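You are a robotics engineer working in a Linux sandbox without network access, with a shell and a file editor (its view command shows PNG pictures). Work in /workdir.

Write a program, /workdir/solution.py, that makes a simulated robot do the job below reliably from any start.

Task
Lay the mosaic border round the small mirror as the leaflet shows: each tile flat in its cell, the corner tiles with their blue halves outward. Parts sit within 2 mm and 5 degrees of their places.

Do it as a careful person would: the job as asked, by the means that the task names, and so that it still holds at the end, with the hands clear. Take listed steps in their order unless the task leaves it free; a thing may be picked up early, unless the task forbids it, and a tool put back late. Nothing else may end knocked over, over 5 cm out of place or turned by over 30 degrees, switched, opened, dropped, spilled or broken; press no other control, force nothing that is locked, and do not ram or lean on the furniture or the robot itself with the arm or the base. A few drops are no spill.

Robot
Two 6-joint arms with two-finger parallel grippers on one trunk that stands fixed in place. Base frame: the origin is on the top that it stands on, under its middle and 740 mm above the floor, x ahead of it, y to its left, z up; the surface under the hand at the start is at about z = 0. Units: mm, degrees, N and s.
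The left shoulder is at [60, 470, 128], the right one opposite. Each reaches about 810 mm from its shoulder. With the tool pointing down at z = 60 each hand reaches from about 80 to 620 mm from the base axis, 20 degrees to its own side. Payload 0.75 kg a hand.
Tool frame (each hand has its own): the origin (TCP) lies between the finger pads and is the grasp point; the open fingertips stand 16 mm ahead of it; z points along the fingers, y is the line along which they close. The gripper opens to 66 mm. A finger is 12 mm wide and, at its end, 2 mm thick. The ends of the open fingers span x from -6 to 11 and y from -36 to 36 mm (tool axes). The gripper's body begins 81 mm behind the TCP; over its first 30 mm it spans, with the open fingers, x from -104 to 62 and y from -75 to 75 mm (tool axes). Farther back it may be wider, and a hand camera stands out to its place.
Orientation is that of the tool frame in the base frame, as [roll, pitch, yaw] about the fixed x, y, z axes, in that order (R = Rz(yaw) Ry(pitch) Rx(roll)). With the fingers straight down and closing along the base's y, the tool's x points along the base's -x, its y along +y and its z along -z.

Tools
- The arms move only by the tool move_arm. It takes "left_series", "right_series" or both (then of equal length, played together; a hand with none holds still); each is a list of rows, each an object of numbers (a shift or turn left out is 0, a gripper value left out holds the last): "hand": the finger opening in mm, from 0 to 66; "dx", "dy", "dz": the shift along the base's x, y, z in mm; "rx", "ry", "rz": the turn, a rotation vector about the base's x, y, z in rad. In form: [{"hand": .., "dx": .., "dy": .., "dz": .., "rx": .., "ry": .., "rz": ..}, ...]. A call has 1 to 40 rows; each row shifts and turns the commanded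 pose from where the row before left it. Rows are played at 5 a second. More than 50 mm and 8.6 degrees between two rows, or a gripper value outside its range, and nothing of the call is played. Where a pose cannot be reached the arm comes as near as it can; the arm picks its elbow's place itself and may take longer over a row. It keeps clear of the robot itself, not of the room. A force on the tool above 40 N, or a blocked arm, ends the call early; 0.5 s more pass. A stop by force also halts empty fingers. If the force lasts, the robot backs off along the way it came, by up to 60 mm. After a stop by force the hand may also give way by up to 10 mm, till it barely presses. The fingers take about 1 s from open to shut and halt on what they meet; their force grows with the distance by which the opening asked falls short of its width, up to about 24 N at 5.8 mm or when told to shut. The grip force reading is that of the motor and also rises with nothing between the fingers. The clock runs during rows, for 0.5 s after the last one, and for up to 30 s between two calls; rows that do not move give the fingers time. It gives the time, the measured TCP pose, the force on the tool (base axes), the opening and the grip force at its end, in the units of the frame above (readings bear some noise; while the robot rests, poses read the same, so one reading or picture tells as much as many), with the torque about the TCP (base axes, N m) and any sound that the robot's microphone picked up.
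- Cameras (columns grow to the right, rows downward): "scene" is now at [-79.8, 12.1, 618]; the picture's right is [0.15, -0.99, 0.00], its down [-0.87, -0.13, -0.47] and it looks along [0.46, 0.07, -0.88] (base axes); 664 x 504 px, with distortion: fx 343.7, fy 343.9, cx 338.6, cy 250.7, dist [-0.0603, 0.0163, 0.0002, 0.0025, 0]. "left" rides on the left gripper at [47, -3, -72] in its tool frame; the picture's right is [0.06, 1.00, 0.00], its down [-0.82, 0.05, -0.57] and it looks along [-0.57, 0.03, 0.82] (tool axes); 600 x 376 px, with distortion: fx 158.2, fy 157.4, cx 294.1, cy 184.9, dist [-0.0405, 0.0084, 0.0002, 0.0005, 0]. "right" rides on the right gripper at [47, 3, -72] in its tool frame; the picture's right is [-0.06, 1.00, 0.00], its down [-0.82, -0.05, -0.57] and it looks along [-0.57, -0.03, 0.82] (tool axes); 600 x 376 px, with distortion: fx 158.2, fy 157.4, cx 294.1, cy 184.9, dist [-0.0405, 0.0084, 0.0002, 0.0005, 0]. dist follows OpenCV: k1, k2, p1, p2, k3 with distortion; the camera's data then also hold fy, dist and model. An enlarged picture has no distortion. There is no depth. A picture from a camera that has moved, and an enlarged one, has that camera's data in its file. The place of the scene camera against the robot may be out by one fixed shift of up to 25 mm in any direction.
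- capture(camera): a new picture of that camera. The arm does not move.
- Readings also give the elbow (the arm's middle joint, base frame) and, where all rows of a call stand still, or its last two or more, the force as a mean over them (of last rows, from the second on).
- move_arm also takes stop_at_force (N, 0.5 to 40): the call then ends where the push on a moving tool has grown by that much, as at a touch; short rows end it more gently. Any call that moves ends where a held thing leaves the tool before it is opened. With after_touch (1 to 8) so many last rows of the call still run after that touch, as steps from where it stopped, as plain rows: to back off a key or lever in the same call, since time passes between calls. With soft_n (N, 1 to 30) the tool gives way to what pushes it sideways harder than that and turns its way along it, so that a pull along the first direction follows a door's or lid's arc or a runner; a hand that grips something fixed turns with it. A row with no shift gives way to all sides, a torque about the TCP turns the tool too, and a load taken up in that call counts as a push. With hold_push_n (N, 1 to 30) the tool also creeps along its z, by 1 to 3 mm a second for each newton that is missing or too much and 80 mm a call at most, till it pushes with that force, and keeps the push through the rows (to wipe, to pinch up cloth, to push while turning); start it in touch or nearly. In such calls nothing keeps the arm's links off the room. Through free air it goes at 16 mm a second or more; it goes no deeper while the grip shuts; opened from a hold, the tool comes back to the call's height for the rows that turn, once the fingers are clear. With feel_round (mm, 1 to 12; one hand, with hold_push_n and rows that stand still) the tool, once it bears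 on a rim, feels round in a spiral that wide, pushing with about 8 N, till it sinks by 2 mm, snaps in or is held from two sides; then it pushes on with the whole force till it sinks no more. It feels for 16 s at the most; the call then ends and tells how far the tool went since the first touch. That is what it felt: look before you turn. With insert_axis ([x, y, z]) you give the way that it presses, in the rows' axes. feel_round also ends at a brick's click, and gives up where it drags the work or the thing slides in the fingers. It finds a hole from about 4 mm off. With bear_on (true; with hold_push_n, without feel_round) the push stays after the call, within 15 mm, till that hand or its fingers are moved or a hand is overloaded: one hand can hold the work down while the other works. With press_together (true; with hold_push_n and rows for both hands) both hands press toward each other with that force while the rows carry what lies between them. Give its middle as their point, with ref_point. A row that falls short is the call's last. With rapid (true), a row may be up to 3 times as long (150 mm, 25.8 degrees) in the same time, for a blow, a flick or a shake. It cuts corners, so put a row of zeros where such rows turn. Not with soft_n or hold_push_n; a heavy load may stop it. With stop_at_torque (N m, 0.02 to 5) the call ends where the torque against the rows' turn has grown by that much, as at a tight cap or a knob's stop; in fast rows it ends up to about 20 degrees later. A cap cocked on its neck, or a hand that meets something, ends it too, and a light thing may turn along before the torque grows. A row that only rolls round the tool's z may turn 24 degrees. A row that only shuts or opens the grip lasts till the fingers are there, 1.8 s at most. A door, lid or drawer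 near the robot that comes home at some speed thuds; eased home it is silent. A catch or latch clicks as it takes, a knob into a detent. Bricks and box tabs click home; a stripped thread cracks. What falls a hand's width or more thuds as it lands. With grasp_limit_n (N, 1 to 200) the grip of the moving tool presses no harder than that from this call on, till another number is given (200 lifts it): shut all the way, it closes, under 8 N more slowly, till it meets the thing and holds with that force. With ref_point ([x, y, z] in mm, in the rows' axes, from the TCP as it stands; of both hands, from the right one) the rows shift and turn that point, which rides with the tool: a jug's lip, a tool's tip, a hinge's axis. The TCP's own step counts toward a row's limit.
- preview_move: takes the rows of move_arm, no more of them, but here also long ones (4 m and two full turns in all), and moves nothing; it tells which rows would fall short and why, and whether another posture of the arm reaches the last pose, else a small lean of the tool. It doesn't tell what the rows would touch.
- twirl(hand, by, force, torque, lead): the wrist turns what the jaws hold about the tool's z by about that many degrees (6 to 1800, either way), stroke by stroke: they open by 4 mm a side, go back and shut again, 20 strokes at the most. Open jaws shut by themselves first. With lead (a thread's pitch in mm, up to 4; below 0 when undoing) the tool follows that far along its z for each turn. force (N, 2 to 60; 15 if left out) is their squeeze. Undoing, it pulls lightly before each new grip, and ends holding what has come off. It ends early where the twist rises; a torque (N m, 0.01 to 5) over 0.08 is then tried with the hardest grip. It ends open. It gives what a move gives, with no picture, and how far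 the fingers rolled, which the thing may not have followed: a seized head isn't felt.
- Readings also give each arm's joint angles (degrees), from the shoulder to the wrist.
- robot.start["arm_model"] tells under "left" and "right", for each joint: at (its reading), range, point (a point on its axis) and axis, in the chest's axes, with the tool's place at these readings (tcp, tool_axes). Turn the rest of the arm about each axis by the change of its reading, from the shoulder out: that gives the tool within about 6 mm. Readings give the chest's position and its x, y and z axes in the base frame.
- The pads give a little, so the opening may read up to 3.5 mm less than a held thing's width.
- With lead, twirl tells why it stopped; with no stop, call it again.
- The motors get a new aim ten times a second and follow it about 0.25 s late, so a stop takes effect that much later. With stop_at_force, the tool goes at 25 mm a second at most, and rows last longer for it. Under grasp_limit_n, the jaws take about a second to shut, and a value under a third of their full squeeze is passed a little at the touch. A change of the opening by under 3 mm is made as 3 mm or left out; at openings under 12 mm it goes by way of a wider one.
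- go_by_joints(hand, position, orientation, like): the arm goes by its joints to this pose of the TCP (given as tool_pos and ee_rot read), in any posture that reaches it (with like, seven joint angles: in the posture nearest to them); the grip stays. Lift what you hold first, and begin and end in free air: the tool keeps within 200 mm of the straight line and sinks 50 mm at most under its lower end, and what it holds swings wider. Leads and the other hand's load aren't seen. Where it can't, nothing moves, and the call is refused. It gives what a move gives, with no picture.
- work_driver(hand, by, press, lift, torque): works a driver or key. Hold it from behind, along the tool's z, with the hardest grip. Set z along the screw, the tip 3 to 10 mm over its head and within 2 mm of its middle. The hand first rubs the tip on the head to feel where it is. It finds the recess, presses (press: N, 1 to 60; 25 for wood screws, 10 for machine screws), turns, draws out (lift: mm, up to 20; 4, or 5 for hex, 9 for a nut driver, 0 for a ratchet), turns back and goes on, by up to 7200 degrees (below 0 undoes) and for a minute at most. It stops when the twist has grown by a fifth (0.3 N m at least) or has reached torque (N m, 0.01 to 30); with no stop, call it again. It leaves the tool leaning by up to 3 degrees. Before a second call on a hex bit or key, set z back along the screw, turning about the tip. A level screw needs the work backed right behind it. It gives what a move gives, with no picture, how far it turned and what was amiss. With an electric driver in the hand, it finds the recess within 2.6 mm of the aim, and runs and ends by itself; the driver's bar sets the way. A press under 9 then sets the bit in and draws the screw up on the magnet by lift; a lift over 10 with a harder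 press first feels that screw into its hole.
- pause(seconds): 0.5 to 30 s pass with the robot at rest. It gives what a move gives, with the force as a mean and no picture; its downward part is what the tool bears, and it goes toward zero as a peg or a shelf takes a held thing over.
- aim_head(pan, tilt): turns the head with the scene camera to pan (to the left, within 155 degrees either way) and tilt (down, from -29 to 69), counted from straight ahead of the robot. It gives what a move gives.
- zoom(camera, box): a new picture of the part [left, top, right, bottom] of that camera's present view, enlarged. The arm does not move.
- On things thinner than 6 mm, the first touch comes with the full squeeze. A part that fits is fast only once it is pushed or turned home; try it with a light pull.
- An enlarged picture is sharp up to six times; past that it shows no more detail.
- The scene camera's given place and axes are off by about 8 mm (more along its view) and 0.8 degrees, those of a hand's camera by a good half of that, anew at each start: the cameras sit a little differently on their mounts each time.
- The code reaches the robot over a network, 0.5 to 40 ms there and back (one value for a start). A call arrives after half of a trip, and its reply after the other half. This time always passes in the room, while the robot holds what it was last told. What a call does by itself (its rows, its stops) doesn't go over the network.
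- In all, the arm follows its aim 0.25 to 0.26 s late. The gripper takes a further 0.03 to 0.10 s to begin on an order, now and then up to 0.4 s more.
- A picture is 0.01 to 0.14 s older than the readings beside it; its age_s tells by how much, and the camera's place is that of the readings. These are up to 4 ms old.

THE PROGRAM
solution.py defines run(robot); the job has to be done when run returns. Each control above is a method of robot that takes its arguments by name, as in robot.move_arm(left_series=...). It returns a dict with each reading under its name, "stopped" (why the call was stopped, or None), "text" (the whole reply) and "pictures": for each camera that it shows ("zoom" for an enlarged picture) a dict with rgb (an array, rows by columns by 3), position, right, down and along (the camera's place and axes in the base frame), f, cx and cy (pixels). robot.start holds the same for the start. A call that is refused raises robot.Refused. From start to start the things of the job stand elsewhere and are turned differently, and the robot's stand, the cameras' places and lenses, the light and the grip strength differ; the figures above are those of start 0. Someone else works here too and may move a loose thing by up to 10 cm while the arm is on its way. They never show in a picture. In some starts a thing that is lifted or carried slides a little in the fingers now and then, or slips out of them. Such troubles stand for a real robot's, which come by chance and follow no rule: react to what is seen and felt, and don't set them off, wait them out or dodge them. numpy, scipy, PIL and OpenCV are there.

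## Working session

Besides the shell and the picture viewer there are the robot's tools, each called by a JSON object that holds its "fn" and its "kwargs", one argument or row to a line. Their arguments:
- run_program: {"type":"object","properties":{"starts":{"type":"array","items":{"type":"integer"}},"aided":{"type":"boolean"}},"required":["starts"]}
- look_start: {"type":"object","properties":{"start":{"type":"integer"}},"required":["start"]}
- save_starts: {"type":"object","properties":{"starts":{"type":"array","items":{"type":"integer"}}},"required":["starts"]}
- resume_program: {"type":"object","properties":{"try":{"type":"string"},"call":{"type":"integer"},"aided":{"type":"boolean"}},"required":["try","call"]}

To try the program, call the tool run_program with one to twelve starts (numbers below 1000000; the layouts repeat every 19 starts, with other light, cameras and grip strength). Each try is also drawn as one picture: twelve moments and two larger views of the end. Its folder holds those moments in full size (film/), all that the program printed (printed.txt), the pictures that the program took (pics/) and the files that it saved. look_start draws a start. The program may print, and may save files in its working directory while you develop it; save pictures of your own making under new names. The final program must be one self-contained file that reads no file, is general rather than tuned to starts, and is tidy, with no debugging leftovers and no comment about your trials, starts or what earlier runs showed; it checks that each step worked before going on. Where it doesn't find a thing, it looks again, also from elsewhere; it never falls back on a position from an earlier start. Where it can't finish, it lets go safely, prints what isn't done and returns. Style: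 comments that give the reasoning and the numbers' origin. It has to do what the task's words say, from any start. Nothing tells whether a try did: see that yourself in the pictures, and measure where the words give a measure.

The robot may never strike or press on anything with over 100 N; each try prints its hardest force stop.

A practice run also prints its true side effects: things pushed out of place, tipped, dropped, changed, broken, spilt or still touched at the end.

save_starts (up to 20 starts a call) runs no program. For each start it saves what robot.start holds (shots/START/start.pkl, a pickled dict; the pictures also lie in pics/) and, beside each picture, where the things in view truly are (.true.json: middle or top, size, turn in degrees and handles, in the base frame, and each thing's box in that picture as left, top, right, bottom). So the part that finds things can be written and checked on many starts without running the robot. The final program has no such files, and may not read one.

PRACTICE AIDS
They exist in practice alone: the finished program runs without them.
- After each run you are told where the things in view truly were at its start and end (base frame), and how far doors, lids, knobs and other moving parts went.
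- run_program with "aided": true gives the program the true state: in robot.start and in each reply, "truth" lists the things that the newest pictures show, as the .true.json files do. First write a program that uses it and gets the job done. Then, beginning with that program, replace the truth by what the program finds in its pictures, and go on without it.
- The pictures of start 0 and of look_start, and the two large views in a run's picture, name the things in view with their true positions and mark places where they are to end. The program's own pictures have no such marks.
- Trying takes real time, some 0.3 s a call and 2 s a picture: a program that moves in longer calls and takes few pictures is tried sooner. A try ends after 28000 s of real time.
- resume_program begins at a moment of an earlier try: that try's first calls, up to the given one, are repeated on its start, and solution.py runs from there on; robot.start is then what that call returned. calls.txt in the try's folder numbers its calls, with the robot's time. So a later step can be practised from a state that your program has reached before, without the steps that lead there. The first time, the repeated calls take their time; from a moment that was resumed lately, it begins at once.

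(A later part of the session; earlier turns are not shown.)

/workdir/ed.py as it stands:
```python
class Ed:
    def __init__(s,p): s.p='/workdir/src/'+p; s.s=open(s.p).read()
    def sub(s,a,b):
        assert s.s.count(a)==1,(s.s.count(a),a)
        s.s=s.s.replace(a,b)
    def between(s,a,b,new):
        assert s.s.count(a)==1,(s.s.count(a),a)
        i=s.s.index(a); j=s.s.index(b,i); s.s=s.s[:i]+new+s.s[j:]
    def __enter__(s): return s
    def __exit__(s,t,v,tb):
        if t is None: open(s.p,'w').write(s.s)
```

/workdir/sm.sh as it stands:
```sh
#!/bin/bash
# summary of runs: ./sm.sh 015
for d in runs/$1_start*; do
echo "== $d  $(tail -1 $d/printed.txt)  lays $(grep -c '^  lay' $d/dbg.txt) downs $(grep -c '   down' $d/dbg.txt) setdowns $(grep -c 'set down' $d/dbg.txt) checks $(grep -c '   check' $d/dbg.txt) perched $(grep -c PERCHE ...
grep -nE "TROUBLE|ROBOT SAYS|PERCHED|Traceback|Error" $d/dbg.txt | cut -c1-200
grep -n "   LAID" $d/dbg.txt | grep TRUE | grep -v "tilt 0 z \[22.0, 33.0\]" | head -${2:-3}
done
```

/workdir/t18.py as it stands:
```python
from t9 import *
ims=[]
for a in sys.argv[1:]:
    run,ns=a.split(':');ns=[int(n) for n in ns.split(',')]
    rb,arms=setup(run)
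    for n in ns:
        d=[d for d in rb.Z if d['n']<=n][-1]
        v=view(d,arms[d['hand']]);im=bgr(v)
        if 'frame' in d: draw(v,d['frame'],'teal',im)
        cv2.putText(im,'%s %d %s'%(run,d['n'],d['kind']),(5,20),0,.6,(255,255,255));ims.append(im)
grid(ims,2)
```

{"fn": "run_program", "kwargs": {
  "starts": [1,10,18,12,5,7],
  "aided": true
}}

```text
start 1: the program ran to its end; ended at 1059 s after 908 calls; force stops 0; side effects: none; picture: runs/016_start1/film.png
truly, at the start (base frame, mm): small mirror board middle [285.0, 58.0, 17.0], turned -90.0 degrees; two-colour corner tile middle [170.0, 363.0, 16.0], turned -12.0 degrees; two-colour corner tile middle [355.0, -163.0, 16.0], turned -91.0 degrees; two-colour corner tile middle [285.0, -163.0, 16.0], turned -81.0 degrees; two-colour corner tile middle [281.0, 330.0, 16.0], turned 69.0 degrees; teal mosaic tile middle [385.0, 260.0, 16.0], turned 168.0 degrees; yellow mosaic tile middle [151.0, 297.0, 11.0], turned 15.0 degrees; blue mosaic tile middle [381.0, -105.0, 16.0], turned 18.0 degrees; teal mosaic tile middle [411.0, -231.0, 13.0], turned -92.0 degrees; blue mosaic tile middle [225.0, 288.0, 16.0], turned -70.0 degrees; white mosaic tile middle [366.0, 202.0, 16.0], turned 173.0 degrees; teal mosaic tile middle [251.0, -255.0, 16.0], turned -116.0 degrees; yellow mosaic tile middle [264.0, -107.0, 16.0], turned 50.0 degrees; blue mosaic tile middle [285.0, 279.0, 16.0], turned -86.0 degrees; blue mosaic tile middle [228.0, -168.0, 16.0], turned -34.0 degrees; white mosaic tile middle [161.0, -185.0, 14.0], turned 130.0 degrees
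truly, at the end (base frame, mm): small mirror board middle [285.0, 58.0, 17.0], turned -90.0 degrees; two-colour corner tile middle [223.0, -20.0, 28.0], turned 0.0 degrees; two-colour corner tile middle [347.0, -19.0, 28.0], turned 91.0 degrees; two-colour corner tile middle [222.0, 135.0, 28.0], turned -90.0 degrees; two-colour corner tile middle [346.0, 136.0, 28.0], turned -180.0 degrees; teal mosaic tile middle [347.0, 104.0, 28.0], turned -90.0 degrees; yellow mosaic tile middle [347.0, 43.0, 28.0], turned 0.0 degrees; blue mosaic tile middle [285.0, -19.0, 28.0], turned 90.0 degrees; teal mosaic tile middle [347.0, 12.0, 28.0], turned 91.0 degrees; yellow mosaic tile middle [316.0, -19.0, 28.0], turned -179.0 degrees; blue mosaic tile middle [347.0, 73.0, 28.0], turned 90.0 degrees; white mosaic tile middle [316.0, 136.0, 28.0], turned -90.0 degrees; teal mosaic tile middle [223.0, 105.0, 28.0], turned -180.0 degrees; yellow mosaic tile middle [223.0, 73.0, 28.0], turned 0.0 degrees; blue mosaic tile middle [222.0, 43.0, 28.0], turned -90.0 degrees; teal mosaic tile middle [223.0, 12.0, 28.0], turned 180.0 degrees
The border is laid.

start 10: the program ran to its end; ended at 2335 s after 2047 calls; force stops 0; side effects: none; picture: runs/016_start10/film.png
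truly, at the start (base frame, mm): small mirror board middle [216.0, -14.0, 17.0], turned -172.0 degrees; two-colour corner tile middle [454.0, 339.0, 13.0], turned 153.0 degrees; two-colour corner tile middle [405.0, -213.0, 16.0], turned -91.0 degrees; two-colour corner tile middle [332.0, -181.0, 16.0], turned 5.0 degrees; two-colour corner tile middle [256.0, 330.0, 16.0], turned 121.0 degrees; teal mosaic tile middle [333.0, 214.0, 16.0], turned -79.0 degrees; yellow mosaic tile middle [333.0, 324.0, 16.0], turned 49.0 degrees; blue mosaic tile middle [386.0, -137.0, 16.0], turned 145.0 degrees; teal mosaic tile middle [434.0, -312.0, 16.0], turned 89.0 degrees; yellow mosaic tile middle [305.0, 140.0, 16.0], turned -33.0 degrees; blue mosaic tile middle [252.0, 185.0, 16.0], turned -84.0 degrees; white mosaic tile middle [405.0, 163.0, 16.0], turned 7.0 degrees; teal mosaic tile middle [314.0, -266.0, 16.0], turned -47.0 degrees; yellow mosaic tile middle [384.0, 23.0, 16.0], turned -148.0 degrees; blue mosaic tile middle [423.0, 87.0, 16.0], turned -39.0 degrees; teal mosaic tile middle [203.0, 139.0, 11.0], turned -79.0 degrees
truly, at the end (base frame, mm): small mirror board middle [213.0, -16.0, 17.0], turned -171.0 degrees; two-colour corner tile middle [145.0, -88.0, 21.0], turned 9.0 degrees; two-colour corner tile middle [297.0, -65.0, 35.0], turned 99.0 degrees; two-colour corner tile middle [127.0, 34.0, 20.0], turned -82.0 degrees; two-colour corner tile middle [279.0, 56.0, 33.0], turned -171.0 degrees; teal mosaic tile middle [176.0, -84.0, 24.0], turned 8.0 degrees; yellow mosaic tile middle [205.0, -80.0, 27.0], turned -172.0 degrees; blue mosaic tile middle [136.0, -28.0, 21.0], turned -171.0 degrees; teal mosaic tile middle [248.0, 52.0, 31.0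], turned 9.0 degrees; yellow mosaic tile middle [141.0, -58.0, 21.0], turned -171.0 degrees; blue mosaic tile middle [288.0, -4.0, 34.0], turned 9.0 degrees; white mosaic tile middle [132.0, 4.0, 20.0], turned 99.0 degrees; teal mosaic tile middle [266.0, -70.0, 32.0], turned -81.0 degrees; yellow mosaic tile middle [218.0, 47.0, 28.0], turned 9.0 degrees; blue mosaic tile middle [188.0, 43.0, 25.0], turned -81.0 degrees; teal mosaic tile middle [157.0, 38.0, 22.0], turned -82.0 degrees
The border is laid.

start 18: the program ran to its end; ended at 1913 s after 1869 calls; force stops 0; side effects: none; picture: runs/016_start18/film.png
truly, at the start (base frame, mm): small mirror board middle [197.0, 24.0, 16.0], turned -170.0 degrees; two-colour corner tile middle [248.0, 262.0, 16.0], turned 173.0 degrees; two-colour corner tile middle [382.0, -215.0, 16.0], turned -110.0 degrees; two-colour corner tile middle [427.0, -99.0, 16.0], turned 118.0 degrees; two-colour corner tile middle [361.0, 340.0, 12.0], turned 2.0 degrees; teal mosaic tile middle [414.0, 210.0, 16.0], turned 106.0 degrees; yellow mosaic tile middle [208.0, 318.0, 12.0], turned 95.0 degrees; blue mosaic tile middle [405.0, -147.0, 16.0], turned 172.0 degrees; teal mosaic tile middle [439.0, -242.0, 16.0], turned -1.0 degrees; yellow mosaic tile middle [378.0, 83.0, 16.0], turned -151.0 degrees; blue mosaic tile middle [241.0, 204.0, 16.0], turned 57.0 degrees; white mosaic tile middle [432.0, 49.0, 16.0], turned -115.0 degrees; teal mosaic tile middle [291.0, -220.0, 16.0], turned 136.0 degrees; yellow mosaic tile middle [283.0, -123.0, 16.0], turned 149.0 degrees; blue mosaic tile middle [428.0, -27.0, 16.0], turned 97.0 degrees; teal mosaic tile middle [335.0, 163.0, 16.0], turned -99.0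 degrees
truly, at the end (base frame, mm): small mirror board middle [192.0, 23.0, 16.0], turned -170.0 degrees; two-colour corner tile middle [256.0, 97.0, 31.0], turned -170.0 degrees; two-colour corner tile middle [126.0, -51.0, 21.0], turned 10.0 degrees; two-colour corner tile middle [277.0, -24.0, 32.0], turned 100.0 degrees; two-colour corner tile middle [104.0, 70.0, 19.0], turned -80.0 degrees; teal mosaic tile middle [226.0, 92.0, 28.0], turned -80.0 degrees; yellow mosaic tile middle [187.0, -40.0, 25.0], turned -79.0 degrees; blue mosaic tile middle [405.0, -147.0, 16.0], turned 172.0 degrees; teal mosaic tile middle [157.0, -46.0, 23.0], turned -170.0 degrees; yellow mosaic tile middle [195.0, 86.0, 26.0], turned 10.0 degrees; blue mosaic tile middle [241.0, 204.0, 16.0], turned 57.0 degrees; white mosaic tile middle [432.0, 49.0, 16.0], turned -115.0 degrees; teal mosaic tile middle [135.0, 76.0, 22.0], turned 10.0 degrees; yellow mosaic tile middle [120.0, -21.0, 20.0], turned 10.0 degrees; blue mosaic tile middle [428.0, -27.0, 16.0], turned 97.0 degrees; teal mosaic tile middle [247.0, -30.0, 30.0], turned -170.0 degrees
Stopped: no headway
Tiles not laid: 1 yellow, 4 blue, 2 white

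start 12: the program ran to its end; ended at 514 s after 458 calls; force stops 0; side effects: mo tile is still touched; picture: runs/016_start12/film.png
truly, at the start (base frame, mm): small mirror board middle [275.0, 62.0, 17.0], turned -180.0 degrees; two-colour corner tile middle [385.0, 367.0, 16.0], turned 77.0 degrees; two-colour corner tile middle [365.0, -50.0, 16.0], turned 88.0 degrees; two-colour corner tile middle [285.0, -163.0, 16.0], turned -81.0 degrees; two-colour corner tile middle [211.0, 368.0, 16.0], turned -175.0 degrees; teal mosaic tile middle [355.0, 279.0, 16.0], turned 88.0 degrees; yellow mosaic tile middle [307.0, 341.0, 16.0], turned -103.0 degrees; blue mosaic tile middle [351.0, -138.0, 16.0], turned -147.0 degrees; yellow mosaic tile middle [174.0, 185.0, 16.0], turned 3.0 degrees; blue mosaic tile middle [236.0, 266.0, 16.0], turned 42.0 degrees; white mosaic tile middle [398.0, 226.0, 16.0], turned 3.0 degrees; teal mosaic tile middle [357.0, -238.0, 16.0], turned -85.0 degrees; blue mosaic tile middle [285.0, 279.0, 16.0], turned -86.0 degrees; teal mosaic tile middle [296.0, 181.0, 16.0], turned 45.0 degrees; yellow mosaic tile middle [191.0, -112.0, 16.0], turned 139.0 degrees; blue mosaic tile middle [408.0, -223.0, 14.0], turned -72.0 degrees
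truly, at the end (base frame, mm): small mirror board middle [275.0, 62.0, 17.0], turned -180.0 degrees; two-colour corner tile middle [352.0, 124.0, 28.0], turned -180.0 degrees; two-colour corner tile middle [352.0, 1.0, 28.0], turned 90.0 degrees; two-colour corner tile middle [198.0, 0.0, 28.0], turned 0.0 degrees; two-colour corner tile middle [197.0, 124.0, 28.0], turned -90.0 degrees; teal mosaic tile middle [229.0, 124.0, 28.0], turned 180.0 degrees; yellow mosaic tile middle [197.0, 31.0, 28.0], turned -180.0 degrees; blue mosaic tile middle [351.0, -138.0, 16.0], turned -147.0 degrees; yellow mosaic tile middle [352.0, 93.0, 28.0], turned 90.0 degrees; blue mosaic tile middle [236.0, 266.0, 16.0], turned 42.0 degrees; white mosaic tile middle [398.0, 226.0, 16.0], turned 3.0 degrees; teal mosaic tile middle [321.0, 0.0, 28.0], turned -90.0 degrees; yellow mosaic tile middle [405.0, 399.0, 225.0], turned -1.0 degrees; blue mosaic tile middle [285.0, 279.0, 16.0], turned -86.0 degrees; teal mosaic tile middle [321.0, 124.0, 28.0], turned 0.0 degrees; yellow mosaic tile middle [260.0, 0.0, 28.0], turned 1.0 degrees
Stopped: no headway
Tiles not laid: 1 yellow, 4 blue, 2 white

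start 5: the program ran to its end; ended at 1152 s after 1059 calls; force stops 0; side effects: none; picture: runs/016_start5/film.png
truly, at the start (base frame, mm): small mirror board middle [335.0, 8.0, 17.0], turned -90.0 degrees; two-colour corner tile middle [387.0, 322.0, 16.0], turned -93.0 degrees; two-colour corner tile middle [405.0, -213.0, 16.0], turned -91.0 degrees; two-colour corner tile middle [335.0, -213.0, 16.0], turned -81.0 degrees; two-colour corner tile middle [298.0, 290.0, 16.0], turned -104.0 degrees; teal mosaic tile middle [417.0, 213.0, 16.0], turned -139.0 degrees; yellow mosaic tile middle [219.0, 343.0, 12.0], turned -58.0 degrees; blue mosaic tile middle [408.0, -165.0, 16.0], turned -176.0 degrees; teal mosaic tile middle [465.0, -267.0, 12.0], turned -138.0 degrees; yellow mosaic tile middle [216.0, -7.0, 16.0], turned 13.0 degrees; blue mosaic tile middle [265.0, 229.0, 16.0], turned -87.0 degrees; white mosaic tile middle [405.0, 163.0, 16.0], turned 7.0 degrees; teal mosaic tile middle [393.0, -282.0, 16.0], turned 91.0 degrees; blue mosaic tile middle [335.0, 229.0, 16.0], turned -86.0 degrees; teal mosaic tile middle [219.0, 173.0, 16.0], turned -125.0 degrees; yellow mosaic tile middle [218.0, -112.0, 16.0], turned -22.0 degrees
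truly, at the end (base frame, mm): small mirror board middle [335.0, 9.0, 17.0], turned -90.0 degrees; two-colour corner tile middle [397.0, 86.0, 28.0], turned 180.0 degrees; two-colour corner tile middle [397.0, -68.0, 28.0], turned 91.0 degrees; two-colour corner tile middle [274.0, -69.0, 28.0], turned 0.0 degrees; two-colour corner tile middle [273.0, 86.0, 28.0], turned -90.0 degrees; teal mosaic tile middle [273.0, 55.0, 28.0], turned 90.0 degrees; yellow mosaic tile middle [304.0, 87.0, 28.0], turned 0.0 degrees; blue mosaic tile middle [336.0, -68.0, 28.0], turned 91.0 degrees; teal mosaic tile middle [273.0, -38.0, 28.0], turned 91.0 degrees; yellow mosaic tile middle [273.0, 24.0, 28.0], turned 90.0 degrees; blue mosaic tile middle [335.0, 87.0, 28.0], turned 90.0 degrees; white mosaic tile middle [366.0, 87.0, 28.0], turned -180.0 degrees; teal mosaic tile middle [397.0, -37.0, 28.0], turned 1.0 degrees; yellow mosaic tile middle [397.0, -7.0, 28.0], turned 90.0 degrees; blue mosaic tile middle [397.0, 24.0, 28.0], turned 179.0 degrees; teal mosaic tile middle [397.0, 55.0, 28.0], turned -90.0 degrees
The border is laid.

start 7: the program ran to its end; ended at 1112 s after 995 calls; force stops 0; side effects: none; picture: runs/016_start7/film.png
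truly, at the start (base frame, mm): small mirror board middle [335.0, 8.0, 17.0], turned -90.0 degrees; two-colour corner tile middle [412.0, 317.0, 16.0], turned -75.0 degrees; two-colour corner tile middle [412.0, -120.0, 16.0], turned -84.0 degrees; two-colour corner tile middle [335.0, -213.0, 16.0], turned -81.0 degrees; two-colour corner tile middle [472.0, 333.0, 6.0], turned -162.0 degrees; teal mosaic tile middle [405.0, 229.0, 16.0], turned 88.0 degrees; yellow mosaic tile middle [232.0, 277.0, 16.0], turned 79.0 degrees; blue mosaic tile middle [446.0, -164.0, 16.0], turned 173.0 degrees; teal mosaic tile middle [391.0, -282.0, 16.0], turned -12.0 degrees; yellow mosaic tile middle [169.0, -31.0, 6.0], turned -106.0 degrees; blue mosaic tile middle [231.0, 207.0, 16.0], turned 56.0 degrees; white mosaic tile middle [405.0, 163.0, 16.0], turned 7.0 degrees; teal mosaic tile middle [465.0, -300.0, 12.0], turned 147.0 degrees; yellow mosaic tile middle [221.0, -110.0, 16.0], turned 72.0 degrees; blue mosaic tile middle [331.0, 218.0, 16.0], turned -156.0 degrees; teal mosaic tile middle [200.0, 27.0, 10.0], turned -172.0 degrees
truly, at the end (base frame, mm): small mirror board middle [335.0, 8.0, 17.0], turned -90.0 degrees; two-colour corner tile middle [273.0, 85.0, 28.0], turned -90.0 degrees; two-colour corner tile middle [274.0, -70.0, 28.0], turned 0.0 degrees; two-colour corner tile middle [397.0, -69.0, 28.0], turned 90.0 degrees; two-colour corner tile middle [397.0, 85.0, 28.0], turned -180.0 degrees; teal mosaic tile middle [396.0, 54.0, 28.0], turned 90.0 degrees; yellow mosaic tile middle [304.0, 85.0, 28.0], turned -91.0 degrees; blue mosaic tile middle [335.0, -70.0, 28.0], turned -90.0 degrees; teal mosaic tile middle [273.0, -39.0, 28.0],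 turned -91.0 degrees; yellow mosaic tile middle [397.0, -7.0, 28.0], turned -180.0 degrees; blue mosaic tile middle [273.0, -7.0, 28.0], turned 90.0 degrees; white mosaic tile middle [365.0, 86.0, 28.0], turned 90.0 degrees; teal mosaic tile middle [397.0, -38.0, 28.0], turned 1.0 degrees; yellow mosaic tile middle [273.0, 24.0, 28.0], turned 0.0 degrees; blue mosaic tile middle [397.0, 23.0, 28.0], turned -90.0 degrees; teal mosaic tile middle [273.0, 54.0, 28.0], turned 0.0 degrees
The border is laid.
```

```bash
cd /workdir
./sm.sh 016 0 | cut -c1-150 | awk '/^==/{n=0} n++<32'
```

```text
== runs/016_start1  The border is laid.  lays 18 downs 22 setdowns 6 checks 21 perched 0
327:TROUBLE the tile isn't where it was call 484
394:TROUBLE something is under the hand call 582
== runs/016_start10  The border is laid.  lays 37 downs 49 setdowns 15 checks 35 perched 9
106:TROUBLE the board isn't where it was call 169
148:TROUBLE the board isn't where it was call 246
186:TROUBLE the board isn't where it was call 320
224:TROUBLE the board isn't where it was call 393
249:TROUBLE the tile isn't where it was call 448
252:TROUBLE the tile isn't where it was call 452
598:   PERCHED (3, 0) TRUE blue d 10 tilt 6 z [22.0, 36.0]
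630:   PERCHED (3, 0) TRUE blue d 7 tilt 5 z [22.0, 36.0]
704:   PERCHED (3, 0) TRUE blue d 8 tilt 5 z [22.0, 36.0]
802:   PERCHED (3, 0) TRUE teal d 24 tilt 0 z [22.0, 33.0]
895:   PERCHED (3, 0) TRUE teal d 24 tilt 0 z [22.0, 33.0]
924:   PERCHED (3, 0) TRUE teal d 23 tilt 0 z [22.0, 33.0]
996:   PERCHED (3, 0) TRUE teal d 24 tilt 0 z [22.0, 33.0]
1050:   PERCHED (2, 4) TRUE blue d 10 tilt 1 z [21.0, 32.0]
1138:   PERCHED (0, 2) TRUE blue d 7 tilt 8 z [13.0, 30.0]
1143:TROUBLE something is under the hand call 1576
1160:TROUBLE the board isn't where it was call 1608
1189:TROUBLE the board isn't where it was call 1676
1212:TROUBLE the board isn't where it was call 1724
1232:TROUBLE the board isn't where it was call 1778
1252:TROUBLE the board isn't where it was call 1819
1272:TROUBLE the board isn't where it was call 1874
== runs/016_start12  Tiles not laid: 1 yellow, 4 blue, 2 white  lays 11 downs 13 setdowns 0 checks 11 perched 0
334:TROUBLE a place is out of reach call 458
335:TROUBLE a place is out of reach call 458
336:TROUBLE a place is out of reach call 458
337:TROUBLE a place is out of reach call 458
338:TROUBLE a place is out of reach call 458
339:TROUBLE a place is out of reach call 458
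340:TROUBLE a place is out of reach call 458
341:TROUBLE a place is out of reach call 458
342:TROUBLE a place is out of reach call 458
343:TROUBLE a place is out of reach call 458
344:TROUBLE a place is out of reach call 458
345:TROUBLE a place is out of reach call 458
346:TROUBLE a place is out of reach call 458
347:TROUBLE a place is out of reach call 458
348:TROUBLE a place is out of reach call 458
349:TROUBLE a place is out of reach call 458
350:TROUBLE a place is out of reach call 458
== runs/016_start18  Tiles not laid: 1 yellow, 4 blue, 2 white  lays 37 downs 51 setdowns 11 checks 11 perched 18
161:TROUBLE the board isn't where it was call 251
191:TROUBLE the board isn't where it was call 317
221:TROUBLE the board isn't where it was call 358
242:TROUBLE the tile isn't where it was call 397
245:TROUBLE the tile isn't where it was call 401
273:TROUBLE the board isn't where it was call 445
306:TROUBLE the board isn't where it was call 516
337:TROUBLE the board isn't where it was call 582
374:TROUBLE the board isn't where it was call 635
405:TROUBLE the board isn't where it was call 689
481:   PERCHED (0, 4) TRUE two-colour d 2 tilt 4 z [13.0, 26.0]
806:   PERCHED (0, 1) TRUE yellow d 1 tilt 4 z [14.0, 27.0]
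825:   PERCHED (0, 1) TRUE yellow d 2 tilt 4 z [14.0, 27.0]
853:   PERCHED (0, 1) TRUE yellow d 1 tilt 4 z [14.0, 27.0]
881:   PERCHED (0, 1) TRUE yellow d 1 tilt 4 z [14.0, 27.0]
912:   PERCHED (0, 1) TRUE yellow d 1 tilt 4 z [14.0, 27.0]
931:   PERCHED (0, 1) TRUE yellow d 1 tilt 4 z [14.0, 27.0]
953:   PERCHED (0, 1) TRUE yellow d 1 tilt 4 z [14.0, 27.0]
975:   PERCHED (0, 1) TRUE yellow d 1 tilt 4 z [14.0, 27.0]
1018:   PERCHED (0, 1) TRUE yellow d 1 tilt 4 z [14.0, 27.0]
1040:   PERCHED (0, 1) TRUE yellow d 1 tilt 4 z [14.0, 27.0]
1059:   PERCHED (0, 1) TRUE yellow d 1 tilt 4 z [14.0, 27.0]
1087:   PERCHED (0, 1) TRUE yellow d 1 tilt 4 z [14.0, 27.0]
1109:   PERCHED (0, 1) TRUE yellow d 1 tilt 4 z [14.0, 27.0]
1128:   PERCHED (0, 1) TRUE yellow d 1 tilt 4 z [14.0, 27.0]
1150:   PERCHED (0, 1) TRUE yellow d 1 tilt 4 z [14.0, 27.0]
1172:   PERCHED (0, 1) TRUE yellow d 2 tilt 4 z [14.0, 27.0]
1206:   PERCHED (0, 1) TRUE yellow d 1 tilt 4 z [14.0, 27.0]
== runs/016_start5  The border is laid.  lays 22 downs 32 setdowns 2 checks 34 perched 4
236:TROUBLE the tile isn't where it was call 330
263:TROUBLE the tile isn't where it was call 363
437:TROUBLE the tile is of another kind call 594
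510:   PERCHED (2, 4) TRUE blue d 4 tilt 5 z [22.0, 36.0]
542:   PERCHED (2, 4) TRUE blue d 3 tilt 5 z [22.0, 36.0]
638:   PERCHED (5, 2) TRUE blue d 3 tilt 6 z [22.0, 36.0]
700:   PERCHED (5, 1) TRUE two-colour d 28 tilt 0 z [22.0, 33.0]
== runs/016_start7  The border is laid.  lays 20 downs 28 setdowns 4 checks 24 perched 1
69:TROUBLE something is under the hand call 99
74:TROUBLE the tile isn't where it was call 107
113:TROUBLE the tile isn't where it was call 150
475:TROUBLE the tile has moved call 659
503:   PERCHED (3, 0) TRUE yellow d 30 tilt 0 z [22.0, 33.0]
516:TROUBLE something is under the hand call 714
647:TROUBLE the tile isn't where it was call 873
650:TROUBLE the tile isn't where it was call 877
```

```bash
cd /workdir && ls && wc -l src/*.py
```

```text
__pycache__
an10.py
an6.py
an7.py
an8.py
an9.py
build.sh
dat.py
dev_board.py
ed.py
exp
lib.py
mont.py
old
pics
plot.py
runs
shots
sm.sh
solution.py
src
start0
t1.py
t10.py
t11.py
t12.py
t13.py
t14.py
t15.py
t16.py
t17.py
t18.py
t19.py
t2.py
t20.py
t21.py
t3.py
t4.py
t5.py
t6.py
t7.py
t8.py
t9.py
v3.py
   73 src/a_geo.py
  222 src/b_arm.py
   91 src/c_view.py
  210 src/d_tile.py
  137 src/e_board.py
   76 src/f_calib.py
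  654 src/g_job.py
   34 src/x_log.py
 1497 total
```

```bash
cd /workdir && cat src/a_geo.py src/b_arm.py
```

```text
from itertools import product

import cv2
import numpy as np
from scipy.ndimage import gaussian_filter1d, maximum_filter1d
from scipy.optimize import least_squares
from scipy.spatial.transform import Rotation

X, Y, Z = np.eye(3)


def rot(vector):
    """Rotation matrix of a rotation vector in radians."""
    return cv2.Rodrigues(np.asarray(vector, float))[0]


def rotvec(matrix):
    return Rotation.from_matrix(matrix[:3, :3]).as_rotvec()


def pose(place=(0, 0, 0), turn=np.eye(3)):
    frame = np.eye(4)
    frame[:3, :3], frame[:3, 3] = turn, place
    return frame


def flat(x, y, z, yaw=0.0):
    """A level frame, turned by yaw degrees."""
    return pose((x, y, z), rot(Z * np.radians(yaw)))


def nudge(step):
    """The frame of a small shift (mm) and turn (rad)."""
    return pose(step[:3], rot(step[3:6]))


def raised(frame, z):
    """The same frame, lifted to z if it is lower."""
    return pose(Z * max(z - frame[2, 3], 0)) @ frame


def inv(frame):
    return pose(-frame[:3, :3].T @ frame[:3, 3], frame[:3, :3].T)


def apply(frame, points):
    return np.asarray(points, float) @ frame[:3, :3].T + frame[:3, 3]


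def gap(a, b):
    """Shift and turn that lead from frame a to frame b, in a's axes."""
    between = inv(a) @ b
    return np.r_[between[:3, 3], rotvec(between)]


def unit(vectors):
    return vectors / np.maximum(np.linalg.norm(vectors, axis=-1, keepdims=True), 1e-9)


def yaw_of(frame):
    return np.degrees(np.arctan2(frame[1, 0] - frame[0, 1], frame[0, 0] + frame[1, 1]))


def tilt_of(frame):
    return np.degrees(np.arccos(np.clip(abs(frame[2, 2]), 0, 1)))


def wrap(angle, period=360.0):
    return (angle + period / 2) % period - period / 2


# The tool pointing straight down, fingers closing along y, hand camera on the -x side.
DOWN = pose(turn=np.diag([-1.0, 1.0, -1.0]))


class Trouble(Exception):
    """A step has failed in a way that the caller may try again."""


BODY = np.array([(x, y, -81) for x, y in ((-104, -40), (-104, 40), (-50, -65), (-50, 65), (62, -50), (62, 50), (0, -70), (0, 70), (62, 0), (-104, 0))])


class Arm:
    """One arm, steered in joint angles (degrees) so that each joint's friction can be allowed for."""

    JOINTS = [0, 1, 3, 4, 5, 6]  # the third of the seven readings is a joint that this arm lacks

    def __init__(self, robot, name):
        self.robot, self.name = robot, name
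        self.side = 1 if name == "left" else -1
        model, chest = robot.start["arm_model"][name], np.array(robot.start["chest position"])
        self.at = np.array(model["at"])[self.JOINTS]
        self.points = np.array(model["point"])[self.JOINTS] + chest
        self.axes = unit(np.array(model["axis"])[self.JOINTS])
        self.home = pose(model["tcp"] + chest, Rotation.from_matrix(np.array(model["tool_axes"]).T).as_matrix())
        self.shoulder = self.points[1]
        self.arm_length = np.linalg.norm(np.diff(self.points[[1, 2, 4]], axis=0), axis=1).sum()
        self.hand_length = np.linalg.norm(self.home[:3, 3] - self.points[4])
        self.aim = None
        self.read(robot.start)
        picture = robot.start["pictures"][name]
        axes = Rotation.from_matrix(np.array([picture["right"], picture["down"], picture["along"]]).T).as_matrix()
        self.given_mount = self.mount = inv(self.pose) @ pose(picture["position"], axes)
        self.errors, self.balance = np.zeros(8), np.ones(3, np.float32)

    def chain(self, q):
        """Tool pose for these angles, with the joints' axes and a point on each."""
        frame, axes, points = np.eye(4), np.empty((6, 3)), np.empty((6, 3))
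        for i, angle in enumerate(np.radians(q - self.at)):
            axes[i], points[i] = frame[:3, :3] @ self.axes[i], apply(frame, self.points[i])
            turn = rot(self.axes[i] * angle)
            frame = frame @ pose(self.points[i] - turn @ self.points[i], turn)
        return frame @ self.home, axes, points

    def fk(self, q):
        return self.chain(q)[0]

    def bent(self, q):
        """How far the joints truly stand from their readings: a fixed part, and a sag of shoulder and elbow."""
        upper, fore = np.radians([q[1], q[1] + q[2]])
        sag = [0, (np.sin(upper) + np.sin(fore)) / 2 - 0.8, np.sin(fore) - 0.9, 0, 0, 0]
        return self.errors[:6] + sag * self.errors[[6, 6, 7, 7, 7, 7]]

    def tool(self, q):
        """The true pose of the tool at these readings."""
        return self.fk(q + self.bent(q))

    def jacobian(self, q):
        """Tool pose, and its motion (mm, rad; base axes) for one degree of each joint."""
        frame, axes, points = self.chain(q)
        return frame, np.radians(np.vstack([np.cross(axes, frame[:3, 3] - points).T, axes.T]))

    def ik(self, goal, q=None):
        """Angles at which the motors read this tool pose, near q or else with the elbow up; None if out of reach."""
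        out = goal[:3, 3] - self.hand_length * goal[:3, 2] - self.shoulder
        if np.linalg.norm(out) > self.arm_length - 3:
            return None
        fresh = q is None
        if fresh:
            swing = np.degrees(np.arctan2(-self.side * out[1], out[0]))
            q = np.array([swing, 10, 90, 0, 80, swing + self.side * yaw_of(goal @ DOWN)])
        for _ in range(25):
            frame, jac = self.jacobian(q)
            step = np.linalg.solve(jac, np.r_[goal[:3, 3] - frame[:3, 3], rotvec(goal[:3, :3] @ frame[:3, :3].T)])
            q = q + step * min(1.0, 20 / max(abs(step).max(), 1e-9))
            if abs(step).max() < 0.02:
                return np.r_[q[:5], wrap(q[5])] if fresh else q
        return None

    def solve(self, goal, near=None):
        """Readings at which the tool truly has this pose."""
        q = self.ik(goal, near)
        return None if q is None else q - self.bent(q - self.bent(q))

    def room(self, q):
        """By about how many degrees these readings stay within what the arm may safely do."""
        if q is None:
            return -99.0
        frame, _, points = self.chain(q + self.bent(q))
        body = apply(frame, BODY)
        clear = [45 - self.side * (points[2, 1] - self.shoulder[1]),
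                 np.linalg.norm(body[:, :2], axis=1).min() - 50,
                 np.linalg.norm(body[:, :2] - self.shoulder[:2], axis=1).min() - 70,
                 (490 + 0.68 * body[:, 2] - body[:, 0]).min(),
                 body[:, 2].min() - 45]
        return min(q[2] - 26, 120 - q[4], q[4] - 20, 169 - abs(q[5]), 60 - abs(q[3]), min(clear) / 4)

    def read(self, reply):
        name = self.name
        self.pose = pose(reply[name + "_tool_pos"],
                         Rotation.from_euler("xyz", reply[name + "_ee_rot"], degrees=True).as_matrix())
        # The joints are read to 0.1 degree, which is 0.8 mm at the tool; the pose tells them more finely.
        rough = np.array(reply[name + "_joint angles"], float)[self.JOINTS]
        fine = self.ik(self.pose, rough)
        self.q = rough if fine is None else fine
        self.opening, self.push = reply[name + "_opening"], reply[name + "_ft_force"][2]

    def here(self):
        return self.tool(self.q)

    def look(self, box):
        return View(self.robot.zoom(camera=self.name, box=box)["pictures"]["zoom"], self)

    def band(self, q):
        """Middle and half width of each joint's dead band (its reading less its aim), from sweeps of single joints.

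        The shoulder's grows with the reach, as its load does.
        """
        reach = np.linalg.norm((self.chain(q)[2][4] - self.shoulder)[:2])
        return (np.array([0, 0.003 * reach, 0.35, 0, 0.03, 0]),
                np.array([0.15, 0.25 + 0.002 * reach, 0.3, 0.05, 0.08, 0.1]))

    def anchor(self, q):
        """Go to these angles by an absolute move in free air, after which the commanded pose is known."""
        goal = self.fk(q)
        self.read(self.robot.go_by_joints(
            hand=self.name, position=goal[:3, 3].tolist(), like=np.insert(q, 2, 0).tolist(),
            orientation=Rotation.from_matrix(goal[:3, :3]).as_euler("xyz", degrees=True).tolist()))
        self.aim = goal

    def follow(self, path, grip=None, touch=False):
        """Play a list of joint angles, leading each joint by its dead band on the side that it moves to.

        With touch the move may end on something, and the lead is then taken off so that it doesn't press.
        """
        aims, before, way = [], self.q, np.zeros(6)
        for q in path:
            # The arm is over a row late. Where the shoulder or the elbow turns back, it needs time to arrive first.
            if (way * (q - before) < -0.02)[1:3].any():
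                aims += [aims[-1]] * 2
            way = np.where(abs(q - before) > 0.02, np.sign(q - before), way)
            middle, half = self.band(q)
            aims.append(q - middle + way * half)
            before = q
        if len(path) == 1:
            # A very short step sticks and then jumps; a shake of the shoulder's aim within its band loosens it.
            aims.insert(0, aims[0] - np.eye(6)[1] * 0.5 * (way[1] or 1))
        if touch:
            aims += [aims[-1], aims[-1], aims[-1] - np.eye(6)[1] * half[1]]
        rows = []
        for aim in map(self.fk, aims):
            shift, turn = aim[:3, 3] - self.aim[:3, 3], rotvec(aim[:3, :3] @ self.aim[:3, :3].T)
            parts = int(max(np.linalg.norm(shift) / 49.5, np.linalg.norm(turn) / 0.149)) + 1  # a row's limits
            rows += [dict(zip(("dx", "dy", "dz", "rx", "ry", "rz"), (np.r_[shift, turn] / parts).tolist()))
                     for _ in range(parts)]
            self.aim = aim
        if grip is not None:
            rows[0]["hand"] = float(grip)
        q0 = self.q
        for first in range(0, len(rows), 40):
            reply = self.robot.move_arm(**{self.name + "_series": rows[first:first + 40]})
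            self.read(reply)
            self.robot.mark(hand=self.name, goal=q, q=self.q, q0=q0, free=not touch, rows=len(rows)) #dbg
            if reply["stopped"]:
                break
        if reply["stopped"] or abs(self.q - q).max() > 8 or np.linalg.norm(gap(self.pose, self.fk(q))[:3]) > 30:
            # Either way the robot has made the measured pose the commanded one.
            self.aim = self.fk(self.q - self.band(self.q)[0] / 2)
            raise Trouble(reply["stopped"] or "the arm fell short")
        if not touch:
            # The commanded pose drifts. Most of a single miss is chance, so only a share is allowed for.
            self.aim = self.fk(aims[-1] + 0.4 * np.clip(self.q - q, -1, 1))
        # Friction alone reads as up to 6 N.
        if self.push > 15 and self.pose[2, 3] < 75 and self.pose[2, 3] < self.fk(q0)[2, 3] + 5:
            raise Trouble("something is under the hand")

    def grip(self, opening):
        """Open or shut the fingers while the arm stands still."""
        self.read(self.robot.move_arm(**{self.name + "_series": [{"hand": float(opening)}]}))

    def line(self, start, goal):
        """Joint angles along a straight line of the tool, at most 40 mm and 8 degrees apart."""
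        a, b, change = self.fk(start)[:3, 3], self.fk(goal)[:3, 3], goal - start
        swing = abs(change[5] - change[0]) + abs(change[3]) + abs(change[[1, 2, 4]].sum())
        count = int(max(np.linalg.norm(b - a) / 40, swing / 8)) + 1
        path = []
        for share in np.arange(1, count) / count:
            seed = start + share * change
            q = self.ik(pose(a + share * (b - a), self.fk(seed)[:3, :3]), seed)
            path.append(q if self.room(q) > -1 else seed)
        return path + [goal]

    def travel(self, frame, height=None, grip=None):
        """Take the tool to a pose: straight, or with the TCP at least at that height on the way across."""
        goal = self.solve(frame, self.q if height is None else None)
        if self.room(goal) < -3:
            raise Trouble("a place is out of reach")
        path = [self.q]
        for end in (self.q, goal) if height else ():
            lifted = self.solve(raised(self.tool(end), height), end)
            path += self.line(path[-1], end if lifted is None else lifted)
        path += self.line(path[-1], goal)
        path = [q for before, q in zip(path, path[1:]) if abs(q - before).max() > 0.05] or [goal]
        last = ([self.q] + path)[-2]
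        self.follow(path[:-1] + [goal + (last - goal) * 0.3, goal], grip)

    def settle(self, frame, within):
        """Go straight to a pose, and correct by the readings till the tool is within so many mm of it."""
        self.travel(frame)
        for _ in range(4):
            if np.linalg.norm(gap(self.here(), frame) * [1, 1, 1, 40, 40, 40]) < within:
                return
            self.follow([self.solve(frame, self.q)])

    def step(self, point, joints, axes, change):
        """Angles that shift a point of the tool or turn it along the given axes (0 to 5), by the given joints alone."""
        frame, jac = self.jacobian(self.q + self.bent(self.q))
        jac[:3] += np.cross(jac[3:], point - frame[:3, 3], axis=0)
        q = self.q.copy()
        q[joints] += np.linalg.solve(jac[np.ix_(axes, joints)], np.asarray(change)[axes])
        return q

    def lowered(self, depth):
        """Angles that lower the tool by the shoulder alone: with the other joints at rest it strays least."""
        return self.step(self.here()[:3, 3], [1], [2], Z * -depth)
```

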